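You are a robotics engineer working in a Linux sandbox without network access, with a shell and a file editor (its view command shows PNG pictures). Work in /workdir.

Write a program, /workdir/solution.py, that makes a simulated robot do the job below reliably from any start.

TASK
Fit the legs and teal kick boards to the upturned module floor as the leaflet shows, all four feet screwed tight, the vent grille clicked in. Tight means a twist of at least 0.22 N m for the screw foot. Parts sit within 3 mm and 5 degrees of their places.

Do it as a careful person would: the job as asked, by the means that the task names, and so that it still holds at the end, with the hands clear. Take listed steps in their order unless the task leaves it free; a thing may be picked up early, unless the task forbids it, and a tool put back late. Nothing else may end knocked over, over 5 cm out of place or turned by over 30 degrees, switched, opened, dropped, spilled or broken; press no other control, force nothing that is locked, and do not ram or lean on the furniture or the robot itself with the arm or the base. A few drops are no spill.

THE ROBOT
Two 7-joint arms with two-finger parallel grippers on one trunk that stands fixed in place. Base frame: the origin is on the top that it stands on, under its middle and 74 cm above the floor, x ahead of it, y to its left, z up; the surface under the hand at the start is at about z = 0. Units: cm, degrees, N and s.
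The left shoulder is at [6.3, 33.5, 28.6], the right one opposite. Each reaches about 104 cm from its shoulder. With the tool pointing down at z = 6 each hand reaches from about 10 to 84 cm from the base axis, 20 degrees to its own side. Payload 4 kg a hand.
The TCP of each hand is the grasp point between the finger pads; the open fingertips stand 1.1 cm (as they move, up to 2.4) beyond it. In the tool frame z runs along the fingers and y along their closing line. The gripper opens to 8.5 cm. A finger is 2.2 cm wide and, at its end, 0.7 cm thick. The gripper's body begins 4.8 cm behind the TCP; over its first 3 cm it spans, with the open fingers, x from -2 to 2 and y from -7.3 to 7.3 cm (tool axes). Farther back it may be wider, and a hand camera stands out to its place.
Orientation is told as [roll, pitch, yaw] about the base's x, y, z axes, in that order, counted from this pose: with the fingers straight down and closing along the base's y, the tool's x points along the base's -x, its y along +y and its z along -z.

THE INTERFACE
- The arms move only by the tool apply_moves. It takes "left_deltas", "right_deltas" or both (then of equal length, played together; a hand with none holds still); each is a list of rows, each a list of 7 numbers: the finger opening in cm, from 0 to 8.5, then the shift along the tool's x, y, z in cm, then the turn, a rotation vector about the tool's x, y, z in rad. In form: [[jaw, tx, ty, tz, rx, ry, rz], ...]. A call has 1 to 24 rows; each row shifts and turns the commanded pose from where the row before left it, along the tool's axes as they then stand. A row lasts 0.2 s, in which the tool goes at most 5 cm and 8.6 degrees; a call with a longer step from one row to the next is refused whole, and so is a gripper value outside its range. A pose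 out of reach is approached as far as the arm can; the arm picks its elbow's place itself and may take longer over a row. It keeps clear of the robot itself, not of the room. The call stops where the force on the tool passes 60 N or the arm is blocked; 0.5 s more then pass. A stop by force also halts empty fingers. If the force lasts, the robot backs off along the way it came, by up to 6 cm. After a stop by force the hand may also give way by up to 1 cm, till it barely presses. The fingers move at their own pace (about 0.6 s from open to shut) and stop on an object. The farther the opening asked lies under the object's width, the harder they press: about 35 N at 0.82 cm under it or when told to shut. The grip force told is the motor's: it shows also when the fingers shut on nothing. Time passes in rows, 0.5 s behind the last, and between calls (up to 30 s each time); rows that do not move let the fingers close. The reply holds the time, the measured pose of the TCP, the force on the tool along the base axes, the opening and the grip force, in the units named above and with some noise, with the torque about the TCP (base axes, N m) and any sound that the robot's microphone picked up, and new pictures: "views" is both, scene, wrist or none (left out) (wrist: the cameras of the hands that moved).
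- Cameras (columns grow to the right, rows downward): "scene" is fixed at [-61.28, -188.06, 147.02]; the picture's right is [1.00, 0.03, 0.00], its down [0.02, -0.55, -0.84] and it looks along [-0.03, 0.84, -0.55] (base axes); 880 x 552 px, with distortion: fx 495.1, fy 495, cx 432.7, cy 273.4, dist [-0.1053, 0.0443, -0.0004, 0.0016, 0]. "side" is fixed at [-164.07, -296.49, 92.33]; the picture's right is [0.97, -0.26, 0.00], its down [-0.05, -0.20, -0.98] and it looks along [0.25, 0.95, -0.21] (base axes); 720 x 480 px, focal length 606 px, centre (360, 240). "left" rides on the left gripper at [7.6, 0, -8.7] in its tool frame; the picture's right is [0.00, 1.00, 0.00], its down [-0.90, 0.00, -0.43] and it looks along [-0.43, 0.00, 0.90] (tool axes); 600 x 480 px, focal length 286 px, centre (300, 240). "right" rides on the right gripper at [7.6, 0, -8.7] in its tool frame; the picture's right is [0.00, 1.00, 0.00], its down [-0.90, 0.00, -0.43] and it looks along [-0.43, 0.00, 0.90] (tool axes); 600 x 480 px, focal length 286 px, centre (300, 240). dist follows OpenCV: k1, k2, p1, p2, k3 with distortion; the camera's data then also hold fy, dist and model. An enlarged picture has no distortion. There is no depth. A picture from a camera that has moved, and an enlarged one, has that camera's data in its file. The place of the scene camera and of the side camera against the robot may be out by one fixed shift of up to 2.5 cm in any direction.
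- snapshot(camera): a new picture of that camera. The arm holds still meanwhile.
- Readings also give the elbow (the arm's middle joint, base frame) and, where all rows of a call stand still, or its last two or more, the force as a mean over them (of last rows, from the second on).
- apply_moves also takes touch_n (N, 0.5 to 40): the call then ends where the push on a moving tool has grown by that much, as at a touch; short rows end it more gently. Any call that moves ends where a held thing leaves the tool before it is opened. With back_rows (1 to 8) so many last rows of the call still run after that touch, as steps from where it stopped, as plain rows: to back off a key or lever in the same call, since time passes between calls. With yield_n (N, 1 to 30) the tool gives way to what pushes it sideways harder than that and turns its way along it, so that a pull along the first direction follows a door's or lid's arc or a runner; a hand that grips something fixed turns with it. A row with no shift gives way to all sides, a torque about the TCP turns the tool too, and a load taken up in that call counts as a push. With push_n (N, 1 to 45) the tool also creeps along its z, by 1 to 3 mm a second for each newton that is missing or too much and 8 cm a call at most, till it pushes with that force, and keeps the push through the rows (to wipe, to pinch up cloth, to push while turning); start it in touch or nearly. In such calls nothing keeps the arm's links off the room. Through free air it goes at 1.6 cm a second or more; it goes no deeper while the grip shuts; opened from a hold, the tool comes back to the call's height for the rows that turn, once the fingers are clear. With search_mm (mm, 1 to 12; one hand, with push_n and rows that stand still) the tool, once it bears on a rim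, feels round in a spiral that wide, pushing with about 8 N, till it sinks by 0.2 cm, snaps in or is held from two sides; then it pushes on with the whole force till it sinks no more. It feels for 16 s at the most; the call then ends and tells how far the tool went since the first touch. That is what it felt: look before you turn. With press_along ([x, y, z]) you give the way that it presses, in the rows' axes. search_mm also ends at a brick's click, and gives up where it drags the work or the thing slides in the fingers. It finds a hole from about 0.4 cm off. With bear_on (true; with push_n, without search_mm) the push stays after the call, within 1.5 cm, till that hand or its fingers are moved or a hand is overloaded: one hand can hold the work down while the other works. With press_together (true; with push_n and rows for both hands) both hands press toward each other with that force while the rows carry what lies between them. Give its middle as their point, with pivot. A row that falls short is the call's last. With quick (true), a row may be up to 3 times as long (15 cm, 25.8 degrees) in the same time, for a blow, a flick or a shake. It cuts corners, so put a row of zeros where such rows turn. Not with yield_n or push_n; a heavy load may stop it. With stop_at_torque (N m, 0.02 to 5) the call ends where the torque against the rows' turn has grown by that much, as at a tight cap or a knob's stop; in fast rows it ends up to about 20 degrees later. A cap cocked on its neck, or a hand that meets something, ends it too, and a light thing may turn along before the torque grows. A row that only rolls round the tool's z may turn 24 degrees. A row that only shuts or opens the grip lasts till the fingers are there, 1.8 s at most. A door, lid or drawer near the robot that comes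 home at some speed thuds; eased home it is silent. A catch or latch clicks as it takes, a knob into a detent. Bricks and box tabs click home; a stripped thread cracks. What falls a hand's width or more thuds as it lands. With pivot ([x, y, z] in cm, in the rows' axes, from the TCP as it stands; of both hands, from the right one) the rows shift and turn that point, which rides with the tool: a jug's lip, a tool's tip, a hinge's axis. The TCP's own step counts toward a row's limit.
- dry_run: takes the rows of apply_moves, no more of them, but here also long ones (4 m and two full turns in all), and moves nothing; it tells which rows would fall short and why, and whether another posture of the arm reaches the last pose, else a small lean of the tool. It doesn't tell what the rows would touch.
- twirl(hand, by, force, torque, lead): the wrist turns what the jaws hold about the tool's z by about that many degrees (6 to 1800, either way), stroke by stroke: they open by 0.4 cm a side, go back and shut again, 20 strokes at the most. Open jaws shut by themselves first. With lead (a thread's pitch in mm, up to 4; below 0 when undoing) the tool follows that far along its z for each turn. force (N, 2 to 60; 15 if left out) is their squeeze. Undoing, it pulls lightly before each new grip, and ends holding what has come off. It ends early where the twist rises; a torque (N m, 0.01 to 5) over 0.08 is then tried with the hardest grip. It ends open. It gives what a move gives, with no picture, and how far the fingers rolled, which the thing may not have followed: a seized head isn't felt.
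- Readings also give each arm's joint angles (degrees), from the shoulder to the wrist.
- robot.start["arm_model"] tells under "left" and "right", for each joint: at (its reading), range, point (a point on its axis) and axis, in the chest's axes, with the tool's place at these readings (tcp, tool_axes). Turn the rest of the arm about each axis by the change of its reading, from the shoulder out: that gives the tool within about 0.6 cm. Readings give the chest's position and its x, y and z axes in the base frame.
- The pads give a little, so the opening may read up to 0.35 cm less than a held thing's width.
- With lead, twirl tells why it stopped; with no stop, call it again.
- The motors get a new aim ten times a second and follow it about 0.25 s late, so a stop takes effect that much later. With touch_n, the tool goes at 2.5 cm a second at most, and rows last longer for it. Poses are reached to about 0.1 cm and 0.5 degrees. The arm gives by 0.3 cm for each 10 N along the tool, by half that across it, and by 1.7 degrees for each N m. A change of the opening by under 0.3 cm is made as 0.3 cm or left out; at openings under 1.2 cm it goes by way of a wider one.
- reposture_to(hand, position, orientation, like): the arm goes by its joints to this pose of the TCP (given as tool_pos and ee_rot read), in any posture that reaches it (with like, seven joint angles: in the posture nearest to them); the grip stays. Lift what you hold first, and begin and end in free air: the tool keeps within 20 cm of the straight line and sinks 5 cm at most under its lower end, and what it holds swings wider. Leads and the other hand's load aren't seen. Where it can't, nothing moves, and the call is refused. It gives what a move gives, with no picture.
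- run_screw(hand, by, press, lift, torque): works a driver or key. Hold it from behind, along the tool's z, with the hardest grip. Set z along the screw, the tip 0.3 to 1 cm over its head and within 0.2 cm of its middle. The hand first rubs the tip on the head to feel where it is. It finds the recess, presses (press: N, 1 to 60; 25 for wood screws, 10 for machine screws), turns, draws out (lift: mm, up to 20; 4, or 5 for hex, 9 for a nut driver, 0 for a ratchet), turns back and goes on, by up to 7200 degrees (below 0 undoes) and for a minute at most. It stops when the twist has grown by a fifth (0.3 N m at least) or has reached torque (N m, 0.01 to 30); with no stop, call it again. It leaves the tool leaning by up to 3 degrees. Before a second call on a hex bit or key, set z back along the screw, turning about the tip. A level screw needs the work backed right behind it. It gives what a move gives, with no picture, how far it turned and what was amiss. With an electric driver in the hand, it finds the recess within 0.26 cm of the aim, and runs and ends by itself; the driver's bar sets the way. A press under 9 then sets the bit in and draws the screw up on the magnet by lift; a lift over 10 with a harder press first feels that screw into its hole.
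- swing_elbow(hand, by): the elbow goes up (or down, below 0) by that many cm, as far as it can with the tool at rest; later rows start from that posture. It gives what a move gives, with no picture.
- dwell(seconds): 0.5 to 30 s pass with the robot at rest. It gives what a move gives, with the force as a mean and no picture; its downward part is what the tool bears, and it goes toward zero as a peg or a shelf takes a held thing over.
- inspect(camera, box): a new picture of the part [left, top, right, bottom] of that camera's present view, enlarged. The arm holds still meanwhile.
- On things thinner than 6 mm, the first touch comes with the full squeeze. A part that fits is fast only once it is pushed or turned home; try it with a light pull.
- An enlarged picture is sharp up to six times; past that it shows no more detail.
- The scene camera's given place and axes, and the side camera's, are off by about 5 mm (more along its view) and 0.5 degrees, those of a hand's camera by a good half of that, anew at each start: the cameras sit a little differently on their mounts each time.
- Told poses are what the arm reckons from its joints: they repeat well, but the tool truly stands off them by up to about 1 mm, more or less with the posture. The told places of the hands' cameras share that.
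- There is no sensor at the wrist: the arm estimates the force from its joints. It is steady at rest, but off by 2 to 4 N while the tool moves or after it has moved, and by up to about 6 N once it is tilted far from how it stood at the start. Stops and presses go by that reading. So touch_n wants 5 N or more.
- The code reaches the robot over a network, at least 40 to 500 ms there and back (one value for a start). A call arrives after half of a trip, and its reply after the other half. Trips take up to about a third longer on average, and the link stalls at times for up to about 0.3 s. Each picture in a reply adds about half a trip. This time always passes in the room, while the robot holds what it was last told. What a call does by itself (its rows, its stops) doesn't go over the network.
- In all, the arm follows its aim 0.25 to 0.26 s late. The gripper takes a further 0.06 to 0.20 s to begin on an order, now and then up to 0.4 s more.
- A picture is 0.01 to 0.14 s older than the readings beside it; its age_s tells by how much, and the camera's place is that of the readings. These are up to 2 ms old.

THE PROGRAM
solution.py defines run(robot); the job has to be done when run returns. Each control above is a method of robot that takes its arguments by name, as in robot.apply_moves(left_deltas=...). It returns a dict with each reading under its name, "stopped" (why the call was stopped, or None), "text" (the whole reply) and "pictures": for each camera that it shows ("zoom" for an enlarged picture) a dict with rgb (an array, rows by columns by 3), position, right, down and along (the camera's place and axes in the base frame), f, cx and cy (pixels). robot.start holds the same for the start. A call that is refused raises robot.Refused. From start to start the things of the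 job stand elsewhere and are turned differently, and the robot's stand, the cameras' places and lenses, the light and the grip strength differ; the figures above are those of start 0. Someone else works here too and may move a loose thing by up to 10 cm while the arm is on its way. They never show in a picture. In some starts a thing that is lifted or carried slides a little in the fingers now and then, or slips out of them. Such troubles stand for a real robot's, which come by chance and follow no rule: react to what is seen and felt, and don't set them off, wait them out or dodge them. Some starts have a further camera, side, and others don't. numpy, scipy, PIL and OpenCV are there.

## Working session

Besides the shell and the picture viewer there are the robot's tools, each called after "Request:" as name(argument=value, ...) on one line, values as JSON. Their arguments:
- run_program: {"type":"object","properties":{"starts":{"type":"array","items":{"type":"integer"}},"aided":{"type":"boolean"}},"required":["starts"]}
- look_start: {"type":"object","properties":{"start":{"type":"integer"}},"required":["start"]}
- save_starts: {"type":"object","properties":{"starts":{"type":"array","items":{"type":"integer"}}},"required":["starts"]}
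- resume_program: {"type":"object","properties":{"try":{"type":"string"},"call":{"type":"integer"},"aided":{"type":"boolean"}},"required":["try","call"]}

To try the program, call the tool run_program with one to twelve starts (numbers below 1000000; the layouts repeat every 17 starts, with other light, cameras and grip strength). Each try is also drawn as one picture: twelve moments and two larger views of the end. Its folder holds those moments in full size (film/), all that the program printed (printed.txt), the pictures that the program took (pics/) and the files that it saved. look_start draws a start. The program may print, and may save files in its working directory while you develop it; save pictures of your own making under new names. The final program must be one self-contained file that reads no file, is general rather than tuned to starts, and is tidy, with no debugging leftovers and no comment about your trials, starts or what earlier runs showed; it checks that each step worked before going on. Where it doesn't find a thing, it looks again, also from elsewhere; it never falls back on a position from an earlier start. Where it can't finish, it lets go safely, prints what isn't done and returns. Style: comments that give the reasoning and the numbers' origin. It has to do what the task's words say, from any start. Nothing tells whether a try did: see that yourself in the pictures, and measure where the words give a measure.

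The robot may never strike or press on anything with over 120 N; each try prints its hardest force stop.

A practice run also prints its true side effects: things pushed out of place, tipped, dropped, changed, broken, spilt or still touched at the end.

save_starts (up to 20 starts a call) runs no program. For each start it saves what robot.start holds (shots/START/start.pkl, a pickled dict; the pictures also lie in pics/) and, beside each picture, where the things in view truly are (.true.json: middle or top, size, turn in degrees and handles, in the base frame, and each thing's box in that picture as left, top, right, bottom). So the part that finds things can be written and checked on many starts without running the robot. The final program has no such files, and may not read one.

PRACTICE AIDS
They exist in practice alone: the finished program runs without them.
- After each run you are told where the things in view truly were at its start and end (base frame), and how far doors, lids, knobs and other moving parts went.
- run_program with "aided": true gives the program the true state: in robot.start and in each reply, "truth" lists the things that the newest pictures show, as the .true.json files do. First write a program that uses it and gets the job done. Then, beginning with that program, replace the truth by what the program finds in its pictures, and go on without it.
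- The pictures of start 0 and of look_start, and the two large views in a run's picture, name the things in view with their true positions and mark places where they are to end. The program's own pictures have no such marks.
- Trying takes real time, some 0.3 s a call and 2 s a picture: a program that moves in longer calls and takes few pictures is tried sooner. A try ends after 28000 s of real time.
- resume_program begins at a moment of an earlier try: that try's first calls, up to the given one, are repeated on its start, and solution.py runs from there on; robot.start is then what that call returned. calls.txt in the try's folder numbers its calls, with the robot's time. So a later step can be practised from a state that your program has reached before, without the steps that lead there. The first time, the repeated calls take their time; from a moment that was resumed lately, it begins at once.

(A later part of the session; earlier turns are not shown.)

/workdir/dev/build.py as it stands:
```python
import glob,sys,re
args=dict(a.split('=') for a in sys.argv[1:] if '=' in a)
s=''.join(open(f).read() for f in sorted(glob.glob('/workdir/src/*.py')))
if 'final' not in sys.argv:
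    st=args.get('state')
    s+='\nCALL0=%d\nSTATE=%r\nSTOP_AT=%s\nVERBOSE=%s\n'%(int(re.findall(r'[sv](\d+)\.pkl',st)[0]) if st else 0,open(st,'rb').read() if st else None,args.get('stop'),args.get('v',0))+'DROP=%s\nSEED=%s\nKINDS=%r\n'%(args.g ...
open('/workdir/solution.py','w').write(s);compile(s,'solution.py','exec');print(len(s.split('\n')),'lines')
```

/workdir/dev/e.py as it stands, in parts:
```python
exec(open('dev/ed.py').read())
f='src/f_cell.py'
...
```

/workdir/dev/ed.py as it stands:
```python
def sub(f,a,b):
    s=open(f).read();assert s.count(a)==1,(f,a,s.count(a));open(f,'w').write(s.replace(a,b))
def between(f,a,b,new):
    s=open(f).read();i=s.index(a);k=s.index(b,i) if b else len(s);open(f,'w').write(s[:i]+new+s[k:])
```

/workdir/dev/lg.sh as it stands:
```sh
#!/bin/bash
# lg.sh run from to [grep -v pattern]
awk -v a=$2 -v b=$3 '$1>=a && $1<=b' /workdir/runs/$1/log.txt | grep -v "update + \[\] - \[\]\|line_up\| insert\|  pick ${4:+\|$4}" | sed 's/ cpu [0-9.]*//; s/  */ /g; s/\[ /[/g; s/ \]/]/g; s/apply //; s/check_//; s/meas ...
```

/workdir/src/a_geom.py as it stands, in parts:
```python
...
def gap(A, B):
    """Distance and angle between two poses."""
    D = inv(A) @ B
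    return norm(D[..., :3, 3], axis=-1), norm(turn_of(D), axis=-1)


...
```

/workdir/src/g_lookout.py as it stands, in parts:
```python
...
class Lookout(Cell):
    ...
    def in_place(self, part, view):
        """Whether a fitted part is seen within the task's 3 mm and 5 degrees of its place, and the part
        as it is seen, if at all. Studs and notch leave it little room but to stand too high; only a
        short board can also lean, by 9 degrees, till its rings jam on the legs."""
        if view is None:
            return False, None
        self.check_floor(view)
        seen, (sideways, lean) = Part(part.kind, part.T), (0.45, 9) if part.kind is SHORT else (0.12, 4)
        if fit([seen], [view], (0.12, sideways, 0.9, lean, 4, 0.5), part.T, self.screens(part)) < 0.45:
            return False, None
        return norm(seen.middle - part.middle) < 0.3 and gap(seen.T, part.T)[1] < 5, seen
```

```bash
cd /workdir; W=150 dev/lg.sh 048_start328 578 630 "travel\|update\|floor" | head -40
```

```text
578 1921s . l 14 {'touch_n': 30} [23.29 -5.09 10.] F [0.5 -0.5 2.4] w 0.0 stopped in row 14 (left hand): the force on the tool changed by as much as w
582 1925s in_place grille True [-0.04 0.02 0.22 0.67]
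582 1925s straighten
582 1925s choose [32.53 -18.54 4.72] right grip [0. 0. 5.65] [0. 0. -1.] q [29. 24. 131. 0. 25. 29.]
587 1938s . r 9 {'touch_n': 10.0} [32.53 -18.62 7.39] F [-0.9 1.7 -0.6] w 3.2 
589 1941s . r 5 {'touch_n': 15} [32.55 -17.79 7.52] F [0. 0.7 -0.5] w 1.2 
591 1943s TILTED
593 1948s in_place short board False [-0.08 0.15 -0.11 10.36]
593 1948s choose [32.49 -18.44 4.72] right grip [0. 0. 5.65] [0. 0. -1.] q [29. 24. 131. 0. 25. 29.]
597 1958s . r 9 {'touch_n': 10.0} [32.5 -18.37 7.59] F [-0.6 0.2 0.] w 4.71 
602 1964s in_place short board True [-0.03 0.03 0.27 0.47]
602 1964s straighten
602 1964s choose [32.41 8.4 4.72] left grip [0. 0. 5.65] [0. 0. -1.] q [-43. 29. 121. -0. 30. -43.]
607 1976s . l 9 {'touch_n': 10.0} [32.4 8.38 7.46] F [-0.2 -0.2 1.3] w 3.24 
609 1978s . l 4 {'touch_n': 15} [32.43 7.57 7.61] F [-4.8 0.4 3.9] w 1.2 
611 1981s TILTED
613 1987s . l swing 0 {'by': 20} [32.34 8.37 20.68] F [0.9 -1.5 -0.3] w 3.2 
614 1988s in_place short board False [0.04 -0.21 -0.04 8.69]
614 1988s choose [32.48 8.29 4.72] left grip [0. 0. 5.65] [0. 0. -1.] q [-43. 29. 121. -0. 31. -43.]
618 1998s . l 9 {'touch_n': 10.0} [32.53 8.26 7.49] F [0.6 -0.6 1.3] w 4.71 
623 2004s in_place short board True [-0.01 0.01 0.29 0.44]
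624 2007s PRINT Done: legs, kick boards, feet and grille are fitted.
624 2007s END
```

```bash
cd /workdir && python - <<'P'
exec(open('dev/ed.py').read())
f='src/g_lookout.py'
sub(f,'''        return norm(seen.middle - part.middle) < 0.3 and gap(seen.T, part.T)[1] < 5, seen
''','''        # One picture gives a height to about a millimetre.
        return norm(seen.middle - part.middle) < 0.3 + 0.07 and gap(seen.T, part.T)[1] < 5, seen
''')
P
python dev/build.py state=runs/047_start354/s0142.pkl stop=4
```

```text
2038 lines
```

Request:
resume_program(try="047_start354", call=142)

```text
start 354: the program ran to its end; ended at 400 s after 49 calls; force stops 0; side effects: none; picture: runs/049_start354/film.png
truly, at the start (base frame, cm): plinth leg middle [36.8, -27.5, 2.8], turned -82.0 degrees; plinth leg middle [39.9, -36.1, 2.8], turned 152.0 degrees; plinth leg middle [15.9, -27.2, 2.8], turned -13.0 degrees; plinth leg middle [8.0, -13.1, 2.8], turned -99.0 degrees; short kick board middle [34.5, 18.0, 3.4], turned 0.0 degrees; short kick board middle [34.5, 27.0, 3.4], turned 0.0 degrees; long kick board middle [35.5, 35.8, 3.4], turned 0.0 degrees; screw foot middle [28.7, -39.9, 1.1], turned -117.0 degrees; screw foot middle [44.6, -23.7, 1.1], turned 133.0 degrees; screw foot middle [18.7, -41.2, 1.1], turned -79.0 degrees; screw foot middle [28.3, -29.8, 1.1], turned -105.0 degrees; vent grille middle [33.7, -52.7, 0.9], turned -156.0 degrees; plinth leaflet middle [62.4, -9.0, 13.3], turned -90.0 degrees; module floor middle [32.5, -5.0, 4.3], turned -90.0 degrees
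truly, at the end (base frame, cm): plinth leg middle [26.8, 4.5, 4.6], turned -39.0 degrees; plinth leg middle [26.8, -14.4, 4.6], turned -83.0 degrees; plinth leg middle [38.4, -14.4, 4.6], turned -12.0 degrees; plinth leg middle [38.3, 4.5, 4.6], turned -128.0 degrees; short kick board middle [34.5, 18.0, 3.4], turned 0.0 degrees; short kick board middle [34.5, 27.0, 3.4], turned 0.0 degrees; long kick board middle [35.5, 35.8, 3.4], turned 0.0 degrees; screw foot middle [28.7, -39.9, 1.1], turned -117.0 degrees; screw foot middle [44.7, -23.7, 1.1], turned 133.0 degrees; screw foot middle [18.7, -41.2, 1.1], turned -79.0 degrees; screw foot middle [28.3, -29.8, 1.1], turned -105.0 degrees; vent grille middle [33.7, -52.7, 0.9], turned -156.0 degrees; module floor middle [32.5, -5.0, 4.3], turned -90.0 degrees; plinth leaflet middle [62.4, -9.0, 13.3], turned -90.0 degrees
[149] no hand can get at the leg.
```

```bash
cd /workdir; W=150 dev/lg.sh 049_start354 142 420 "travel\|hold\|floor\|update\|choose None\| drag \|touch_n': 8" | grep -v "stops so far" | head -40; python dev/build.py state=runs/047_start346/s0137.pkl stop=4
```

```text
142 0s === fit_part leg
142 0s dragging left [-4.23 -11.28 3.06] [-0.56 0.32 -0.77] [8. 0. 0.]
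148 322s . l 17 {'touch_n': 18.0} [3.33 -11.32 2.58] F [-3.7 -0.2 7.7] w 0.0 
149 323s PRINT Trying again: no hand can get at the leg.
151 327s recognise leg [1.5 -10.5 1.7] 1 (array([7.38, -9.75, 1.67]), array([-0. , 0.99, -0.16]))
151 327s choose [7.38 -9.75 1.67] left grip [-1.4 0. 1.63] [0.97 0. 0.26] q [-79. 45. 99. -15. 48. -104.]
154 336s confirm 0.96 [-0.04 0.02 -0.]
156 340s . l 9 {'touch_n': 10.0} [8.34 -9.53 3.14] F [0.2 -0.5 -0.8] w 4.64 
159 344s pass_over left 
166 362s . r 9 {'touch_n': 10.0} [36.65 7.62 24.29] F [2.5 -1.7 1.1] w 4.61 
191 400s in_place leg True [-0.02 -0.01 0.02 0.54]
191 400s === fit_part short board
2038 lines
```

Request:
resume_program(try="047_start346", call=137)

```text
start 346: the program ran to its end; ended at 490 s after 89 calls; force stops 0; side effects: none; picture: runs/050_start346/film.png
truly, at the start (base frame, cm): plinth leg middle [46.2, -18.7, 2.8], turned 171.0 degrees; plinth leg middle [30.7, -28.2, 2.8], turned 101.0 degrees; plinth leg middle [17.2, -14.2, 2.8], turned 45.0 degrees; plinth leg middle [37.6, -45.7, 2.8], turned 59.0 degrees; short kick board middle [34.5, 18.0, 3.4], turned 0.0 degrees; short kick board middle [47.3, 31.5, 2.9], turned -23.0 degrees; long kick board middle [34.5, 45.8, 2.9], turned -6.0 degrees; screw foot middle [43.8, -34.7, 1.1], turned -124.0 degrees; screw foot middle [25.4, -43.3, 1.1], turned 107.0 degrees; screw foot middle [23.3, -31.1, 1.1], turned 81.0 degrees; screw foot middle [15.9, -24.4, 1.1], turned -35.0 degrees; vent grille middle [40.6, -25.7, 0.9], turned 25.0 degrees; plinth leaflet middle [60.7, 0.1, 13.3], turned -88.0 degrees; module floor middle [32.5, -5.0, 4.3], turned -90.0 degrees
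truly, at the end (base frame, cm): plinth leg middle [38.3, 4.6, 4.6], turned -166.0 degrees; plinth leg middle [38.3, -14.4, 4.6], turned 116.0 degrees; plinth leg middle [26.8, 4.5, 4.6], turned 43.0 degrees; plinth leg middle [26.7, -14.5, 4.6], turned -24.0 degrees; short kick board middle [34.5, 18.0, 3.4], turned 0.0 degrees; short kick board middle [47.3, 31.5, 2.9], turned -23.0 degrees; long kick board middle [34.5, 45.8, 2.9], turned -6.0 degrees; screw foot middle [43.8, -34.7, 1.1], turned -124.0 degrees; screw foot middle [25.4, -43.3, 1.1], turned 107.0 degrees; screw foot middle [23.3, -31.1, 1.1], turned 81.0 degrees; screw foot middle [15.9, -24.4, 1.1], turned -35.0 degrees; vent grille middle [40.6, -25.8, 0.9], turned 24.0 degrees; module floor middle [32.5, -5.0, 4.3], turned -90.0 degrees; plinth leaflet middle [60.7, 0.1, 13.3], turned -88.0 degrees
[162] the leg is not where it was.
[177] no hand can get at the leg.
```

```bash
cd /workdir; W=150 dev/lg.sh 050_start346 137 420 "travel\|hold\|floor\|update\|choose None\| drag \|touch_n': 8" | grep -v "stops so far" | head -40
```

```text
137 0s === fit_part leg
137 0s choose [46.87 -18.92 2.84] right grip [0.54 0. 6.9] [-0.26 0. -0.97] q [18. 30. 124. 9. 11. -15.]
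140 308s confirm 0.98 [0.02 -0.07 0.]
142 311s . r 9 {'touch_n': 10.0} [46.51 -19.13 6.95] F [-0.3 1.2 -0.2] w 4.56 
158 334s in_place leg True [0.02 0.02 -0.03 0.92]
158 334s === fit_part leg
158 334s choose [44.9 -17.42 2.08] right grip [-1.4 0. 1.63] [0.97 0. 0.26] q [16. 45. 96. 8. 53. 133.]
162 345s confirm 0.36 [0.84 -0.88 0.]
162 345s PRINT Trying again: the leg is not where it was.
171 367s recognise leg [46.4 -19.2 2.] 3 (array([46.5 , -18.68, 1.67]), array([0. , 0.99, -0.16]))
171 367s dragging right [45.32 -14.26 3.63] [0. 0. -1.] [2.07 -7.73 0.]
176 392s . r 17 {'touch_n': 18.0} [47.39 -21.82 2.66] F [1. 0.8 -0.9] w 0.0 
177 393s PRINT Trying again: no hand can get at the leg.
184 410s recognise leg [46.5 -18.7 1.7] 3 (array([49.7 , -22.83, 1.67]), array([0. , 0.99, -0.16]))
184 410s choose [49.7 -22.83 1.67] right grip [-1.4 0. 1.63] [0.97 0. 0.26] q [18. 37. 123. -47. 10. 4.]
187 427s confirm 0.96 [0.04 0.04 -0.]
189 430s . r 9 {'touch_n': 10.0} [48.95 -23.38 3.19] F [0. 0.5 0.9] w 4.65 
192 434s pass_over right 
200 450s . l 9 {'touch_n': 10.0} [40.35 -4.83 21.2] F [0.7 2.7 -1.7] w 4.65 
226 490s in_place leg True [-0.01 -0.02 -0.14 0.47]
226 490s === fit_part short board
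```

```bash
cd /workdir && cp -r src src_old8 && python dev/build.py final && awk 'length>120' solution.py | wc -l; grep -n -i "open(\|pickle\|truth\|debug\|todo\|start [0-9]\|trial run\|print(" solution.py; head -16 solution.py; sed -n '/def dragging/,/def useful_place/p;/    def click/,/def start_thread/p' solution.py
```

```text
1893 lines
0
1831:                print(f'Trying again: {setback}.')
1892:    print('Not done: ' + '; '.join(job.flaws) if job.flaws else 'Done: legs, kick boards, feet and grille are fitted.')
"""Fits legs, kick boards, screw feet and vent grille to the upturned module floor, in that order.

All is found with the two hand cameras, which are first calibrated on the floor panel. Each part
has a small solid model. Its edges are fitted to the pictures where it lies, in the hand, over its
place and once it is fitted; the same solids keep the hands clear of everything else.

A part is taken in a grip that can fit it, or else is passed to the other hand or set down and taken
anew. It is lowered by touch. Feet are turned till the twist stops them, and the grille is pressed till
its catch is heard. A step that fails raises Setback; the part is then looked for and the step planned again.
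"""

from contextlib import suppress
from functools import lru_cache
from itertools import islice, product

import cv2
    def dragging(self, parts, ignored=()):
        """How the shut fingertips can bring one of these parts 8 cm toward the open: the arm, its
        pose to begin with, and the shift; or None. They push from behind where there is room, and
        else bear on its top. A little chance keeps them from repeating themselves."""
        least, best = np.inf, None
        turns = np.array([tool_at(0, 0, 0, *turn) for turn in grid(range(0, 360, 30), (0, 20, 40))])
        turns = turns @ pose(-fingertip(0) * Z)
        for part, arm in product(parts, self.arms):
            kind, obstacles, own = part.kind, self.workspace(arm, part, *ignored), part.solids
            skin, body = apply(part.T, kind.skin), own[own.colour == kind.colour].skin(0.4)

            def tools_at(tip, room):
                return [T for T in pose(tip) @ turns if gripper(0).distance(apply(inv(T), skin)).min() > room]

            on_top = []
            for along in [] if kind.round else steps(0.8 * kind.reach, 3.5):  # they slide off a round one
                aside = norm((body - part.middle - along * part.T[:3, 0])[:, :2], axis=1)
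                on_top += tools_at(body[(body[:, 2] - 2 * aside).argmax()], -0.7)
            for ahead in spin(Z, np.arange(0, 360, 15))[:, :3, 0]:
                rear = part.middle + ahead * ((skin - part.middle) @ ahead).min()
                rear[2] = skin[:, 2].min() + 1.2
                # Fingers that lean over the part must begin farther back.
                behind = tools_at(rear - 1.5 * ahead, 0.2) + tools_at(rear - 4 * ahead, 0.2)
                tools = np.reshape(on_top + behind, (-1, 4, 4))
                way = np.outer(np.linspace(0, 8, 5), ahead)
                room = np.array([obstacles[1:].distance(skin + shift) for shift in way])
                overlap = np.maximum(0, -room).sum(axis=(1, 2))
                # One that stands upright is more likely hemmed in by a fallen one than the other way round.
                cost = (0.5 * (overlap.max() - overlap[0]) - room[-1].min(axis=0, initial=9).mean()
                        + 0.3 * abs(part.middle[0] + way[-1, 0] - WORK_X) + 5 * (part.T[2, 2] > 0.99)
                        + self.chance.uniform(0, 3))
                paths = pose(np.vstack([STAND_OFF * Z, way]))[:, None] @ tools
                awkward = 2 * (1 + tools[:, 2, 2]) + 0.15 * norm(tools[:, :3, 3] - part.middle, axis=1)
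                costs = cost + awkward + arm.strain(paths).max(axis=0) + 2 * (np.arange(len(tools)) < len(on_top))
                for i in np.argsort(costs):
                    if costs[i] < least and self.room(arm, paths[:, i], obstacles, 0.0)[1:].min() > 0.4:
                        least, best = costs[i], (arm, tools[i], way[-1])
        return best

    def useful_place(self, arm):
    def click(self, arm, grille):
        """Presses the grille home with the shut fingertips, no harder than it takes for its catch
        to be heard. One that will not go home counts as loose again."""
        # Set askew, the tips bridge the channel of a grille that is upside down.
        tools = grille.T @ spin(Z, np.array([35, 145, 215, 325])) @ tool_at(0, 0, 3.9 + fingertip(0), 0)
        home = tools[(norm(arm.joints(tools) - arm.posture(), axis=1) + 30 * arm.strain(tools)).argmin()]
        arm.back_off(STAND_OFF)
        arm.set_jaw(0.0)
        arm.settle(pose(2.5 * Z) @ home)
        arm.line(home, CREEP, touch_n=TOUCH)
        for force in (20, 30, 40):
            arm.line(pose(-1.6 * Z) @ home, CREEP / 2, touch_n=force)
            clicked, too_high = 'snap' in arm.heard or 'click' in arm.heard, arm.T[2, 3] - home[2, 3]
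            if clicked or too_high > 0.8:  # so high it is cocked, and more force would only wedge it
                break
        arm.rise(2)
        arm.set_jaw(OPEN)
        if clicked or too_high < 0.22:
            return True
        # Upside down it has no channel to take the board's edge, and stands 0.45 cm too high.
        grille.T, grille.doubtful = pose(too_high * Z) @ grille.T @ GRILLE_FLIP, too_high > 0.8
        self.fitted.remove(grille)
        self.loose.append(grille)
        raise Setback('the grille did not click in', grille.middle)

    def start_thread(self, arm):
```

Request:
run_program(starts=[408,409,410,411,412,413])

```text
start 408: the program ran to its end; ended at 1804 s after 452 calls; force stops 0; side effects: none; picture: runs/051_start408/film.png
truly, at the start (base frame, cm): plinth leg middle [14.7, -36.0, 2.8], turned 165.0 degrees; plinth leg middle [14.7, -45.3, 2.8], turned -38.0 degrees; plinth leg middle [57.4, -43.3, 2.8], turned -99.0 degrees; plinth leg middle [32.2, -26.2, 2.8], turned -107.0 degrees; short kick board middle [34.5, 18.0, 3.4], turned 0.0 degrees; short kick board middle [34.5, 27.0, 3.4], turned 0.0 degrees; long kick board middle [35.5, 35.8, 3.4], turned 0.0 degrees; screw foot middle [35.3, -37.6, 1.1], turned 139.0 degrees; screw foot middle [23.7, -40.9, 1.1], turned -39.0 degrees; screw foot middle [47.3, -10.5, 1.1], turned -102.0 degrees; vent grille middle [44.4, -33.1, 0.9], turned 115.0 degrees; plinth leaflet middle [61.9, -8.2, 13.3], turned -90.0 degrees; module floor middle [32.5, -5.0, 4.3], turned -90.0 degrees
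truly, at the end (base frame, cm): plinth leg middle [38.2, 4.4, 4.6], turned -75.0 degrees; plinth leg middle [26.6, -14.6, 4.6], turned 67.0 degrees; plinth leg middle [38.3, -14.6, 4.6], turned -53.0 degrees; plinth leg middle [26.6, 4.5, 4.6], turned -62.0 degrees; short kick board middle [32.4, 5.9, 4.7], turned 180.0 degrees; short kick board middle [32.4, -16.0, 4.7], turned 0.0 degrees; long kick board middle [25.4, -5.1, 4.7], turned -90.0 degrees; screw foot middle [26.6, -14.5, 8.4], turned -147.0 degrees; screw foot middle [38.2, 4.5, 8.4], turned -179.0 degrees; screw foot middle [26.6, 4.5, 8.4], turned 37.0 degrees; screw foot middle [38.2, -14.5, 8.4], turned -33.0 degrees; vent grille middle [23.2, -5.1, 5.7], turned 90.0 degrees
Trying again: the foot is not where it was.
Done: legs, kick boards, feet and grille are fitted.

start 409: the program ran to its end; ended at 1519 s after 425 calls; force stops 0; side effects: none; picture: runs/051_start409/film.png
truly, at the start (base frame, cm): plinth leg middle [29.5, -18.8, 2.8], turned -166.0 degrees; plinth leg middle [32.0, -27.2, 2.8], turned 24.0 degrees; plinth leg middle [25.5, -6.4, 2.8], turned 67.0 degrees; plinth leg middle [40.7, -3.8, 2.8], turned 172.0 degrees; short kick board middle [34.5, 38.0, 3.4], turned 0.0 degrees; short kick board middle [34.5, 47.0, 3.4], turned 0.0 degrees; long kick board middle [35.9, 63.8, 2.9], turned -167.0 degrees; screw foot middle [23.6, -34.9, 1.1], turned -135.0 degrees; screw foot middle [47.2, -21.2, 1.1], turned 2.0 degrees; screw foot middle [13.4, -6.3, 1.1], turned 60.0 degrees; vent grille middle [40.4, -18.1, 2.0], turned -82.0 degrees; module floor middle [32.5, 15.0, 4.3], turned -90.0 degrees; plinth leaflet middle [62.4, 9.3, 13.3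], turned -90.0 degrees
truly, at the end (base frame, cm): plinth leg middle [38.3, 5.5, 4.6], turned -155.0 degrees; plinth leg middle [26.7, 5.6, 4.6], turned 69.0 degrees; plinth leg middle [38.2, 24.6, 4.6], turned 68.0 degrees; plinth leg middle [26.7, 24.6, 4.6], turned -159.0 degrees; short kick board middle [32.5, 4.1, 4.7], turned 0.0 degrees; short kick board middle [32.5, 26.0, 4.7], turned -180.0 degrees; long kick board middle [25.5, 15.1, 4.7], turned -90.0 degrees; screw foot middle [26.6, 5.5, 8.4], turned -80.0 degrees; screw foot middle [38.3, 24.5, 8.4], turned 18.0 degrees; screw foot middle [26.7, 24.5, 8.4], turned -102.0 degrees; screw foot middle [38.2, 5.5, 8.4], turned 20.0 degrees; vent grille middle [23.2, 15.2, 5.7], turned -90.0 degrees
Done: legs, kick boards, feet and grille are fitted.

start 410: the program ran to its end; ended at 1631 s after 443 calls; force stops 0; side effects: none; picture: runs/051_start410/film.png
truly, at the start (base frame, cm): plinth leg middle [53.1, -17.7, 2.8], turned 1.0 degrees; plinth leg middle [26.8, 2.4, 2.8], turned 179.0 degrees; plinth leg middle [29.5, -15.1, 2.8], turned 139.0 degrees; plinth leg middle [41.7, 1.7, 2.8], turned -142.0 degrees; short kick board middle [34.5, 48.0, 3.4], turned 0.0 degrees; short kick board middle [34.5, 57.0, 3.4], turned 0.0 degrees; long kick board middle [35.5, 65.8, 3.4], turned 0.0 degrees; screw foot middle [47.7, 23.7, 1.1], turned 133.0 degrees; screw foot middle [11.5, 13.4, 1.1], turned 171.0 degrees; screw foot middle [10.4, -8.8, 1.1], turned -176.0 degrees; screw foot middle [49.0, 2.0, 1.1], turned -78.0 degrees; vent grille middle [47.9, -9.3, 0.9], turned 8.0 degrees; plinth leaflet middle [62.4, 21.0, 13.3], turned -90.0 degrees; module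 floor middle [32.5, 25.0, 4.3], turned -90.0 degrees
truly, at the end (base frame, cm): plinth leg middle [38.3, 15.6, 4.6], turned 45.0 degrees; plinth leg middle [38.2, 34.6, 4.6], turned -120.0 degrees; plinth leg middle [26.6, 34.6, 4.6], turned -113.0 degrees; short kick board middle [32.4, 14.2, 4.7], turned 0.0 degrees; short kick board middle [32.5, 36.0, 4.7], turned 180.0 degrees; long kick board middle [25.5, 25.1, 4.7], turned -90.0 degrees; screw foot middle [38.3, 15.5, 8.4], turned -172.0 degrees; screw foot middle [26.7, 15.5, 8.4], turned 23.0 degrees; screw foot middle [26.7, 34.5, 8.4], turned -59.0 degrees; screw foot middle [38.3, 34.5, 8.4], turned 127.0 degrees; vent grille middle [23.2, 25.1, 5.7], turned 90.0 degrees
Done: legs, kick boards, feet and grille are fitted.

start 411: the program ran to its end; ended at 1487 s after 406 calls; force stops 0; side effects: none; picture: runs/051_start411/film.png
truly, at the start (base frame, cm): plinth leg middle [14.1, -24.6, 2.8], turned 37.0 degrees; plinth leg middle [20.6, -50.4, 2.8], turned 33.0 degrees; plinth leg middle [4.7, -19.6, 2.8], turned 108.0 degrees; plinth leg middle [35.2, -23.8, 2.8], turned 110.0 degrees; short kick board middle [34.5, 18.0, 3.4], turned 0.0 degrees; short kick board middle [34.5, 27.0, 3.4], turned 0.0 degrees; long kick board middle [35.5, 35.8, 3.4], turned 0.0 degrees; screw foot middle [44.8, -30.9, 1.1], turned -16.0 degrees; screw foot middle [50.2, -47.8, 1.1], turned 84.0 degrees; screw foot middle [16.4, -13.0, 1.1], turned 81.0 degrees; screw foot middle [33.0, -38.3, 1.1], turned 36.0 degrees; vent grille middle [32.9, -51.1, 0.9], turned 25.0 degrees; plinth leaflet middle [59.3, -9.2, 13.3], turned -91.0 degrees; module floor middle [32.5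, -5.0, 4.3], turned -90.0 degrees
truly, at the end (base frame, cm): plinth leg middle [26.6, -14.5, 4.6], turned 38.0 degrees; plinth leg middle [26.6, 4.5, 4.6], turned 128.0 degrees; plinth leg middle [38.2, 4.4, 4.6], turned 154.0 degrees; plinth leg middle [38.3, -14.5, 4.6], turned 125.0 degrees; short kick board middle [32.4, 5.9, 4.7], turned 180.0 degrees; short kick board middle [32.4, -16.0, 4.7], turned 0.0 degrees; long kick board middle [25.4, -5.1, 4.7], turned -90.0 degrees; screw foot middle [38.2, 4.5, 8.4], turned 142.0 degrees; screw foot middle [38.3, -14.5, 8.4], turned 124.0 degrees; screw foot middle [26.7, -14.6, 8.4], turned 77.0 degrees; screw foot middle [26.6, 4.4, 8.4], turned 75.0 degrees; vent grille middle [23.1, -5.1, 5.7], turned 91.0 degrees
Done: legs, kick boards, feet and grille are fitted.

start 412: the program ran to its end; ended at 1562 s after 409 calls; force stops 0; side effects: none; picture: runs/051_start412/film.png
truly, at the start (base frame, cm): plinth leg middle [21.0, -49.5, 2.8], turned 56.0 degrees; plinth leg middle [26.5, -32.9, 2.8], turned 109.0 degrees; plinth leg middle [19.3, -41.2, 2.8], turned -47.0 degrees; plinth leg middle [36.4, -24.2, 2.8], turned -100.0 degrees; short kick board middle [34.5, 18.0, 3.4], turned 0.0 degrees; short kick board middle [34.5, 27.0, 3.4], turned 0.0 degrees; long kick board middle [42.9, 42.1, 2.9], turned -22.0 degrees; screw foot middle [44.3, -27.6, 1.1], turned 166.0 degrees; screw foot middle [37.5, -35.0, 1.1], turned 38.0 degrees; screw foot middle [46.5, -8.1, 1.1], turned -10.0 degrees; vent grille middle [33.0, -46.8, 0.9], turned 140.0 degrees; plinth leaflet middle [62.7, -12.4, 13.3], turned -90.0 degrees; module floor middle [32.5, -5.0, 4.3], turned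 -90.0 degrees
truly, at the end (base frame, cm): plinth leg middle [26.6, -14.5, 4.6], turned 146.0 degrees; plinth leg middle [26.6, 4.5, 4.6], turned 171.0 degrees; plinth leg middle [38.2, 4.5, 4.6], turned 86.0 degrees; plinth leg middle [38.3, -14.5, 4.6], turned -81.0 degrees; short kick board middle [32.3, 5.9, 4.7], turned -180.0 degrees; short kick board middle [32.4, -16.0, 4.7], turned 0.0 degrees; long kick board middle [25.4, -5.1, 4.7], turned -90.0 degrees; screw foot middle [38.2, -14.5, 8.4], turned -178.0 degrees; screw foot middle [26.6, 4.5, 8.4], turned -41.0 degrees; screw foot middle [38.2, 4.5, 8.4], turned 77.0 degrees; screw foot middle [26.6, -14.5, 8.4], turned -89.0 degrees; vent grille middle [23.1, -5.1, 5.7], turned 90.0 degrees
Done: legs, kick boards, feet and grille are fitted.

start 413: the program ran to its end; ended at 1508 s after 408 calls; force stops 0; side effects: none; picture: runs/051_start413/film.png
truly, at the start (base frame, cm): plinth leg middle [43.4, -30.3, 2.8], turned -93.0 degrees; plinth leg middle [17.3, -39.5, 2.8], turned 30.0 degrees; plinth leg middle [39.0, -39.1, 2.8], turned 76.0 degrees; plinth leg middle [34.8, -50.6, 2.8], turned 86.0 degrees; short kick board middle [34.5, 18.0, 3.4], turned 0.0 degrees; short kick board middle [34.5, 27.0, 3.4], turned 0.0 degrees; long kick board middle [27.9, 36.4, 2.9], turned 177.0 degrees; screw foot middle [53.3, -49.4, 1.1], turned 167.0 degrees; screw foot middle [12.3, -3.4, 1.1], turned -170.0 degrees; screw foot middle [36.8, -23.0, 1.1], turned 91.0 degrees; screw foot middle [47.2, -16.1, 1.1], turned 47.0 degrees; vent grille middle [6.1, -20.4, 0.9], turned 59.0 degrees; plinth leaflet middle [62.5, -9.2, 13.3], turned -91.0 degrees; module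 floor middle [32.5, -5.0, 4.3], turned -90.0 degrees
truly, at the end (base frame, cm): plinth leg middle [38.3, -14.6, 4.6], turned -64.0 degrees; plinth leg middle [26.6, -14.6, 4.6], turned 106.0 degrees; plinth leg middle [26.6, 4.5, 4.6], turned 151.0 degrees; plinth leg middle [38.3, 4.4, 4.6], turned 158.0 degrees; short kick board middle [32.5, 5.9, 4.7], turned -180.0 degrees; short kick board middle [32.5, -16.0, 4.7], turned 0.0 degrees; long kick board middle [25.5, -5.1, 4.7], turned -90.0 degrees; screw foot middle [38.2, 4.4, 8.4], turned -161.0 degrees; screw foot middle [26.6, 4.4, 8.4], turned 137.0 degrees; screw foot middle [38.2, -14.6, 8.4], turned 39.0 degrees; screw foot middle [26.6, -14.6, 8.4], turned -168.0 degrees; vent grille middle [23.2, -5.1, 5.7], turned 90.0 degrees
Done: legs, kick boards, feet and grille are fitted.
```

```bash
cd /workdir && ls && wc -l solution.py && md5sum solution.py && head -60 solution.py && ls -t tries 2>/dev/null | head
```

```text
dev
pics
runs
shots
solution.py
src
src_old1
src_old2
src_old3
src_old4
src_old5
src_old6
src_old7
src_old8
start0
summ.py
1892 solution.py
bfcdad852439d12c8c1b3e6cb2532711  solution.py
"""Fits legs, kick boards, screw feet and vent grille to the upturned module floor, in that order.

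All is found with the two hand cameras, which are first calibrated on the floor panel. Each part
has a small solid model. Its edges are fitted to the pictures where it lies, in the hand, over its
place and once it is fitted; the same solids keep the hands clear of everything else.

A part is taken in a grip that can fit it, or else is passed to the other hand or set down and taken
anew. It is lowered by touch. Feet are turned till the twist stops them, and the grille is pressed till
its catch is heard. A step that fails raises Setback; the part is then looked for and the step planned again.
"""

from contextlib import suppress
from functools import lru_cache
from itertools import islice, product

import cv2
import numpy as np
from numpy.linalg import inv, norm
from scipy.spatial.transform import Rotation

# ------------------------------------------------------------------------------- poses
# A pose is a 4 x 4 matrix, or a stack of them. Units are cm and degrees.

X, Y, Z = np.eye(3)
DOWN = np.diag([-1.0, 1, -1, 1])  # the tool at roll = pitch = yaw = 0


def pose(move=(0, 0, 0), turn=(0, 0, 0)):
    """The pose with this translation and this rotation vector (degrees)."""
    move, turn = np.broadcast_arrays(np.asarray(move, float), np.asarray(turn, float))
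    T = np.tile(np.eye(4), move.shape[:-1] + (1, 1))
    T[..., :3, :3] = Rotation.from_rotvec(np.radians(turn).reshape(-1, 3)).as_matrix().reshape(move.shape + (3,))
    T[..., :3, 3] = move
    return T


def spin(axis, angle):
    return pose(turn=np.multiply.outer(angle, axis))


def apply(T, points):
    return points @ np.swapaxes(T[..., :3, :3], -1, -2) + T[..., None, :3, 3]


def turn_of(T):
    return np.degrees(Rotation.from_matrix(T[..., :3, :3]).as_rotvec())


def gap(A, B):
    """Distance and angle between two poses."""
    D = inv(A) @ B
    return norm(D[..., :3, 3], axis=-1), norm(turn_of(D), axis=-1)


def pointing(position, z):
    """A pose at this position whose z axis runs along z."""
    axis = np.cross(Z, z) + 1e-9 * X
    return pose(position, axis / norm(axis) * np.degrees(np.arccos(z[2] / norm(z))))
```

Request:
run_program(starts=[414,415,416,417,418,419])

```text
start 414: the program ran to its end; ended at 1881 s after 513 calls; force stops 0; side effects: none; picture: runs/052_start414/film.png
truly, at the start (base frame, cm): plinth leg middle [46.2, -18.7, 2.8], turned 171.0 degrees; plinth leg middle [30.7, -28.2, 2.8], turned 101.0 degrees; plinth leg middle [17.2, -14.2, 2.8], turned 44.0 degrees; plinth leg middle [37.6, -45.7, 2.8], turned 59.0 degrees; short kick board middle [34.5, 18.0, 3.4], turned 0.0 degrees; short kick board middle [47.3, 31.5, 2.9], turned -23.0 degrees; long kick board middle [34.5, 45.8, 2.9], turned -6.0 degrees; screw foot middle [43.8, -34.7, 1.1], turned -125.0 degrees; screw foot middle [25.3, -43.3, 1.1], turned 107.0 degrees; screw foot middle [23.3, -31.1, 1.1], turned 81.0 degrees; screw foot middle [15.9, -24.4, 1.1], turned -35.0 degrees; vent grille middle [40.6, -25.7, 0.9], turned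 25.0 degrees; plinth leaflet middle [60.7, 0.1, 13.3], turned -88.0 degrees; module floor middle [32.5, -5.0, 4.3], turned -90.0 degrees
truly, at the end (base frame, cm): plinth leg middle [26.6, 4.5, 4.6], turned -175.0 degrees; plinth leg middle [26.6, -14.5, 4.6], turned 131.0 degrees; plinth leg middle [38.3, 4.5, 4.6], turned 29.0 degrees; plinth leg middle [38.3, -14.5, 4.6], turned 98.0 degrees; short kick board middle [32.5, 6.0, 4.7], turned -180.0 degrees; short kick board middle [32.5, -15.9, 4.7], turned 0.0 degrees; long kick board middle [25.5, -4.9, 4.7], turned -90.0 degrees; screw foot middle [38.3, 4.5, 8.4], turned -119.0 degrees; screw foot middle [26.7, 4.5, 8.4], turned 102.0 degrees; screw foot middle [38.3, -14.5, 8.4], turned 90.0 degrees; screw foot middle [26.7, -14.5, 8.4], turned 129.0 degrees; vent grille middle [23.2, -4.9, 5.7], turned 90.0 degrees
Trying again: the fingers missed the foot.
Trying again: the foot is not where it was.
Trying again: the grille did not click in.
Done: legs, kick boards, feet and grille are fitted.

start 415: the program ran to its end; ended at 1574 s after 433 calls; force stops 0; side effects: none; picture: runs/052_start415/film.png
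truly, at the start (base frame, cm): plinth leg middle [7.2, -11.7, 2.8], turned 103.0 degrees; plinth leg middle [17.4, -32.1, 2.8], turned -26.0 degrees; plinth leg middle [38.1, -15.0, 2.8], turned 13.0 degrees; plinth leg middle [53.0, -18.6, 2.8], turned 140.0 degrees; short kick board middle [34.5, 38.0, 3.4], turned 0.0 degrees; short kick board middle [34.5, 47.0, 3.4], turned 0.0 degrees; long kick board middle [35.5, 55.8, 3.4], turned 0.0 degrees; screw foot middle [36.5, -27.5, 1.1], turned -17.0 degrees; screw foot middle [18.6, 4.2, 1.1], turned -89.0 degrees; screw foot middle [12.5, -24.0, 1.1], turned -44.0 degrees; vent grille middle [46.5, -6.7, 0.9], turned 86.0 degrees; module floor middle [32.5, 15.0, 4.3], turned -90.0 degrees; plinth leaflet middle [62.4, 11.0, 13.3], turned -90.0 degrees
truly, at the end (base frame, cm): plinth leg middle [38.2, 5.5, 4.6], turned 104.0 degrees; plinth leg middle [26.6, 5.6, 4.6], turned 39.0 degrees; plinth leg middle [38.4, 24.5, 4.6], turned 170.0 degrees; short kick board middle [32.4, 4.2, 4.7], turned 0.0 degrees; short kick board middle [32.6, 25.9, 4.7], turned 179.0 degrees; long kick board middle [25.4, 15.1, 4.7], turned -90.0 degrees; screw foot middle [38.3, 24.5, 8.4], turned -6.0 degrees; screw foot middle [38.3, 5.5, 8.4], turned -72.0 degrees; screw foot middle [26.7, 5.5, 8.4], turned -105.0 degrees; screw foot middle [26.7, 24.5, 8.4], turned -6.0 degrees; vent grille middle [23.1, 15.1, 5.7], turned 90.0 degrees
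Trying again: the long board did not go in.
Done: legs, kick boards, feet and grille are fitted.

start 416: the program ran to its end; ended at 1524 s after 411 calls; force stops 0; side effects: none; picture: runs/052_start416/film.png
truly, at the start (base frame, cm): plinth leg middle [31.0, -31.6, 2.8], turned -22.0 degrees; plinth leg middle [26.1, -45.6, 2.8], turned 52.0 degrees; plinth leg middle [18.3, -43.7, 2.8], turned -69.0 degrees; plinth leg middle [36.9, -45.7, 2.8], turned -147.0 degrees; short kick board middle [34.5, 13.0, 3.4], turned 0.0 degrees; short kick board middle [34.5, 22.0, 3.4], turned 0.0 degrees; long kick board middle [41.9, 31.8, 2.9], turned 175.0 degrees; screw foot middle [23.4, -56.7, 1.1], turned 170.0 degrees; screw foot middle [42.5, -30.3, 1.1], turned -161.0 degrees; screw foot middle [53.1, -38.0, 1.1], turned 29.0 degrees; screw foot middle [43.6, -40.1, 1.1], turned 1.0 degrees; vent grille middle [17.5, -35.1, 0.9], turned 1.0 degrees; module floor middle [32.5, -10.0, 4.3], turned -90.0 degrees; plinth leaflet middle [60.2, -9.6, 13.3], turned -90.0 degrees
truly, at the end (base frame, cm): plinth leg middle [26.6, -19.5, 4.6], turned 8.0 degrees; plinth leg middle [26.6, -0.5, 4.6], turned 141.0 degrees; plinth leg middle [38.2, -19.5, 4.6], turned 22.0 degrees; plinth leg middle [38.3, -0.5, 4.6], turned -87.0 degrees; short kick board middle [32.4, 0.9, 4.7], turned -180.0 degrees; short kick board middle [32.4, -21.0, 4.7], turned 0.0 degrees; long kick board middle [25.4, -10.1, 4.7], turned -90.0 degrees; screw foot middle [26.6, -19.5, 8.4], turned -162.0 degrees; screw foot middle [38.2, -0.5, 8.4], turned 166.0 degrees; screw foot middle [26.6, -0.5, 8.4], turned 55.0 degrees; screw foot middle [38.2, -19.5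, 8.4], turned 45.0 degrees; vent grille middle [23.1, -10.1, 5.7], turned 90.0 degrees
Done: legs, kick boards, feet and grille are fitted.

start 417: the program ran to its end; ended at 1546 s after 405 calls; force stops 0; side effects: none; picture: runs/052_start417/film.png
truly, at the start (base frame, cm): plinth leg middle [17.2, -20.7, 2.8], turned -47.0 degrees; plinth leg middle [46.0, -30.6, 2.8], turned -37.0 degrees; plinth leg middle [27.9, -52.0, 2.8], turned 171.0 degrees; plinth leg middle [45.2, -52.2, 2.8], turned -161.0 degrees; short kick board middle [34.5, 18.0, 3.4], turned 0.0 degrees; short kick board middle [34.5, 27.0, 3.4], turned 0.0 degrees; long kick board middle [41.8, 38.1, 2.9], turned -173.0 degrees; screw foot middle [44.0, -23.6, 1.1], turned 78.0 degrees; screw foot middle [47.8, -13.3, 1.1], turned 97.0 degrees; screw foot middle [19.1, -38.2, 1.1], turned -162.0 degrees; screw foot middle [30.7, -29.5, 1.1], turned 170.0 degrees; vent grille middle [44.1, -42.6, 2.0], turned -114.0 degrees; module floor middle [32.5, -5.0, 4.3], turned -90.0 degrees; plinth leaflet middle [62.4, -9.0, 13.3], turned -90.0 degrees
truly, at the end (base frame, cm): plinth leg middle [26.6, -14.5, 4.6], turned -33.0 degrees; plinth leg middle [38.3, -14.5, 4.6], turned -37.0 degrees; plinth leg middle [38.3, 4.6, 4.6], turned -99.0 degrees; plinth leg middle [26.7, 4.5, 4.6], turned -71.0 degrees; short kick board middle [32.5, 6.0, 4.7], turned -180.0 degrees; short kick board middle [32.4, -15.9, 4.7], turned 0.0 degrees; long kick board middle [25.5, -4.9, 4.7], turned -90.0 degrees; screw foot middle [38.2, 4.5, 8.4], turned 25.0 degrees; screw foot middle [38.2, -14.5, 8.4], turned -45.0 degrees; screw foot middle [26.6, 4.5, 8.4], turned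 -107.0 degrees; screw foot middle [26.6, -14.5, 8.4], turned -150.0 degrees; vent grille middle [23.2, -4.9, 5.7], turned -90.0 degrees
Done: legs, kick boards, feet and grille are fitted.

start 418: the program ran to its end; ended at 1594 s after 419 calls; force stops 0; side effects: none; picture: runs/052_start418/film.png
truly, at the start (base frame, cm): plinth leg middle [45.9, -43.7, 2.8], turned 134.0 degrees; plinth leg middle [2.8, -20.5, 2.8], turned 77.0 degrees; plinth leg middle [46.6, -27.8, 2.8], turned 151.0 degrees; plinth leg middle [21.6, -42.3, 2.8], turned -60.0 degrees; short kick board middle [34.5, 18.0, 3.4], turned 0.0 degrees; short kick board middle [34.5, 27.0, 3.4], turned 0.0 degrees; long kick board middle [35.5, 35.8, 3.4], turned 0.0 degrees; screw foot middle [46.7, 2.2, 1.1], turned -97.0 degrees; screw foot middle [47.2, -16.4, 1.1], turned -60.0 degrees; screw foot middle [25.9, -29.5, 1.1], turned 57.0 degrees; screw foot middle [37.6, -54.6, 1.1], turned -95.0 degrees; vent grille middle [38.5, -35.2, 0.9], turned 80.0 degrees; module floor middle [32.5, -5.0, 4.3], turned -90.0 degrees; plinth leaflet middle [62.4, -9.0, 13.3], turned -90.0 degrees
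truly, at the end (base frame, cm): plinth leg middle [38.3, -14.5, 4.6], turned -172.0 degrees; plinth leg middle [38.3, 4.5, 4.6], turned 127.0 degrees; plinth leg middle [26.6, 4.5, 4.6], turned 177.0 degrees; plinth leg middle [26.7, -14.5, 4.6], turned 20.0 degrees; short kick board middle [32.5, 6.0, 4.7], turned -180.0 degrees; short kick board middle [32.5, -15.9, 4.7], turned 1.0 degrees; long kick board middle [25.5, -5.1, 4.7], turned -90.0 degrees; screw foot middle [38.3, -14.5, 8.4], turned -168.0 degrees; screw foot middle [26.7, -14.5, 8.4], turned 87.0 degrees; screw foot middle [26.7, 4.5, 8.4], turned 92.0 degrees; screw foot middle [38.3, 4.5, 8.4], turned -33.0 degrees; vent grille middle [23.2, -5.1, 5.7], turned 90.0 degrees
Done: legs, kick boards, feet and grille are fitted.

start 419: the program ran to its end; ended at 1465 s after 402 calls; force stops 0; side effects: none; picture: runs/052_start419/film.png
truly, at the start (base frame, cm): plinth leg middle [30.4, -28.4, 2.8], turned 64.0 degrees; plinth leg middle [37.7, -32.8, 2.8], turned 172.0 degrees; plinth leg middle [16.1, -34.0, 2.8], turned 120.0 degrees; plinth leg middle [58.0, -38.0, 2.8], turned -168.0 degrees; short kick board middle [34.5, 18.0, 3.4], turned 0.0 degrees; short kick board middle [34.5, 27.0, 3.4], turned 0.0 degrees; long kick board middle [41.7, 36.5, 2.9], turned -174.0 degrees; screw foot middle [47.1, -52.4, 1.1], turned -179.0 degrees; screw foot middle [48.2, -43.3, 1.1], turned 170.0 degrees; screw foot middle [15.2, -19.9, 1.1], turned 140.0 degrees; screw foot middle [35.7, -41.8, 1.1], turned -101.0 degrees; vent grille middle [22.6, -40.5, 0.9], turned 179.0 degrees; plinth leaflet middle [60.1, -2.7, 13.3], turned -92.0 degrees; module floor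 middle [32.5, -5.0, 4.3], turned -90.0 degrees
truly, at the end (base frame, cm): plinth leg middle [26.6, -14.5, 4.6], turned 94.0 degrees; plinth leg middle [38.2, -14.5, 4.6], turned -159.0 degrees; plinth leg middle [38.2, 4.5, 4.6], turned -136.0 degrees; plinth leg middle [26.6, 4.5, 4.6], turned -108.0 degrees; short kick board middle [32.4, 5.9, 4.7], turned 180.0 degrees; short kick board middle [32.4, -15.8, 4.7], turned 0.0 degrees; long kick board middle [25.4, -5.1, 4.7], turned -90.0 degrees; screw foot middle [26.6, -14.5, 8.4], turned 169.0 degrees; screw foot middle [38.2, -14.5, 8.4], turned -155.0 degrees; screw foot middle [26.6, 4.5, 8.4], turned 164.0 degrees; screw foot middle [38.2, 4.5, 8.4], turned -43.0 degrees; vent grille middle [23.1, -5.1, 5.7], turned 90.0 degrees
Done: legs, kick boards, feet and grille are fitted.
```

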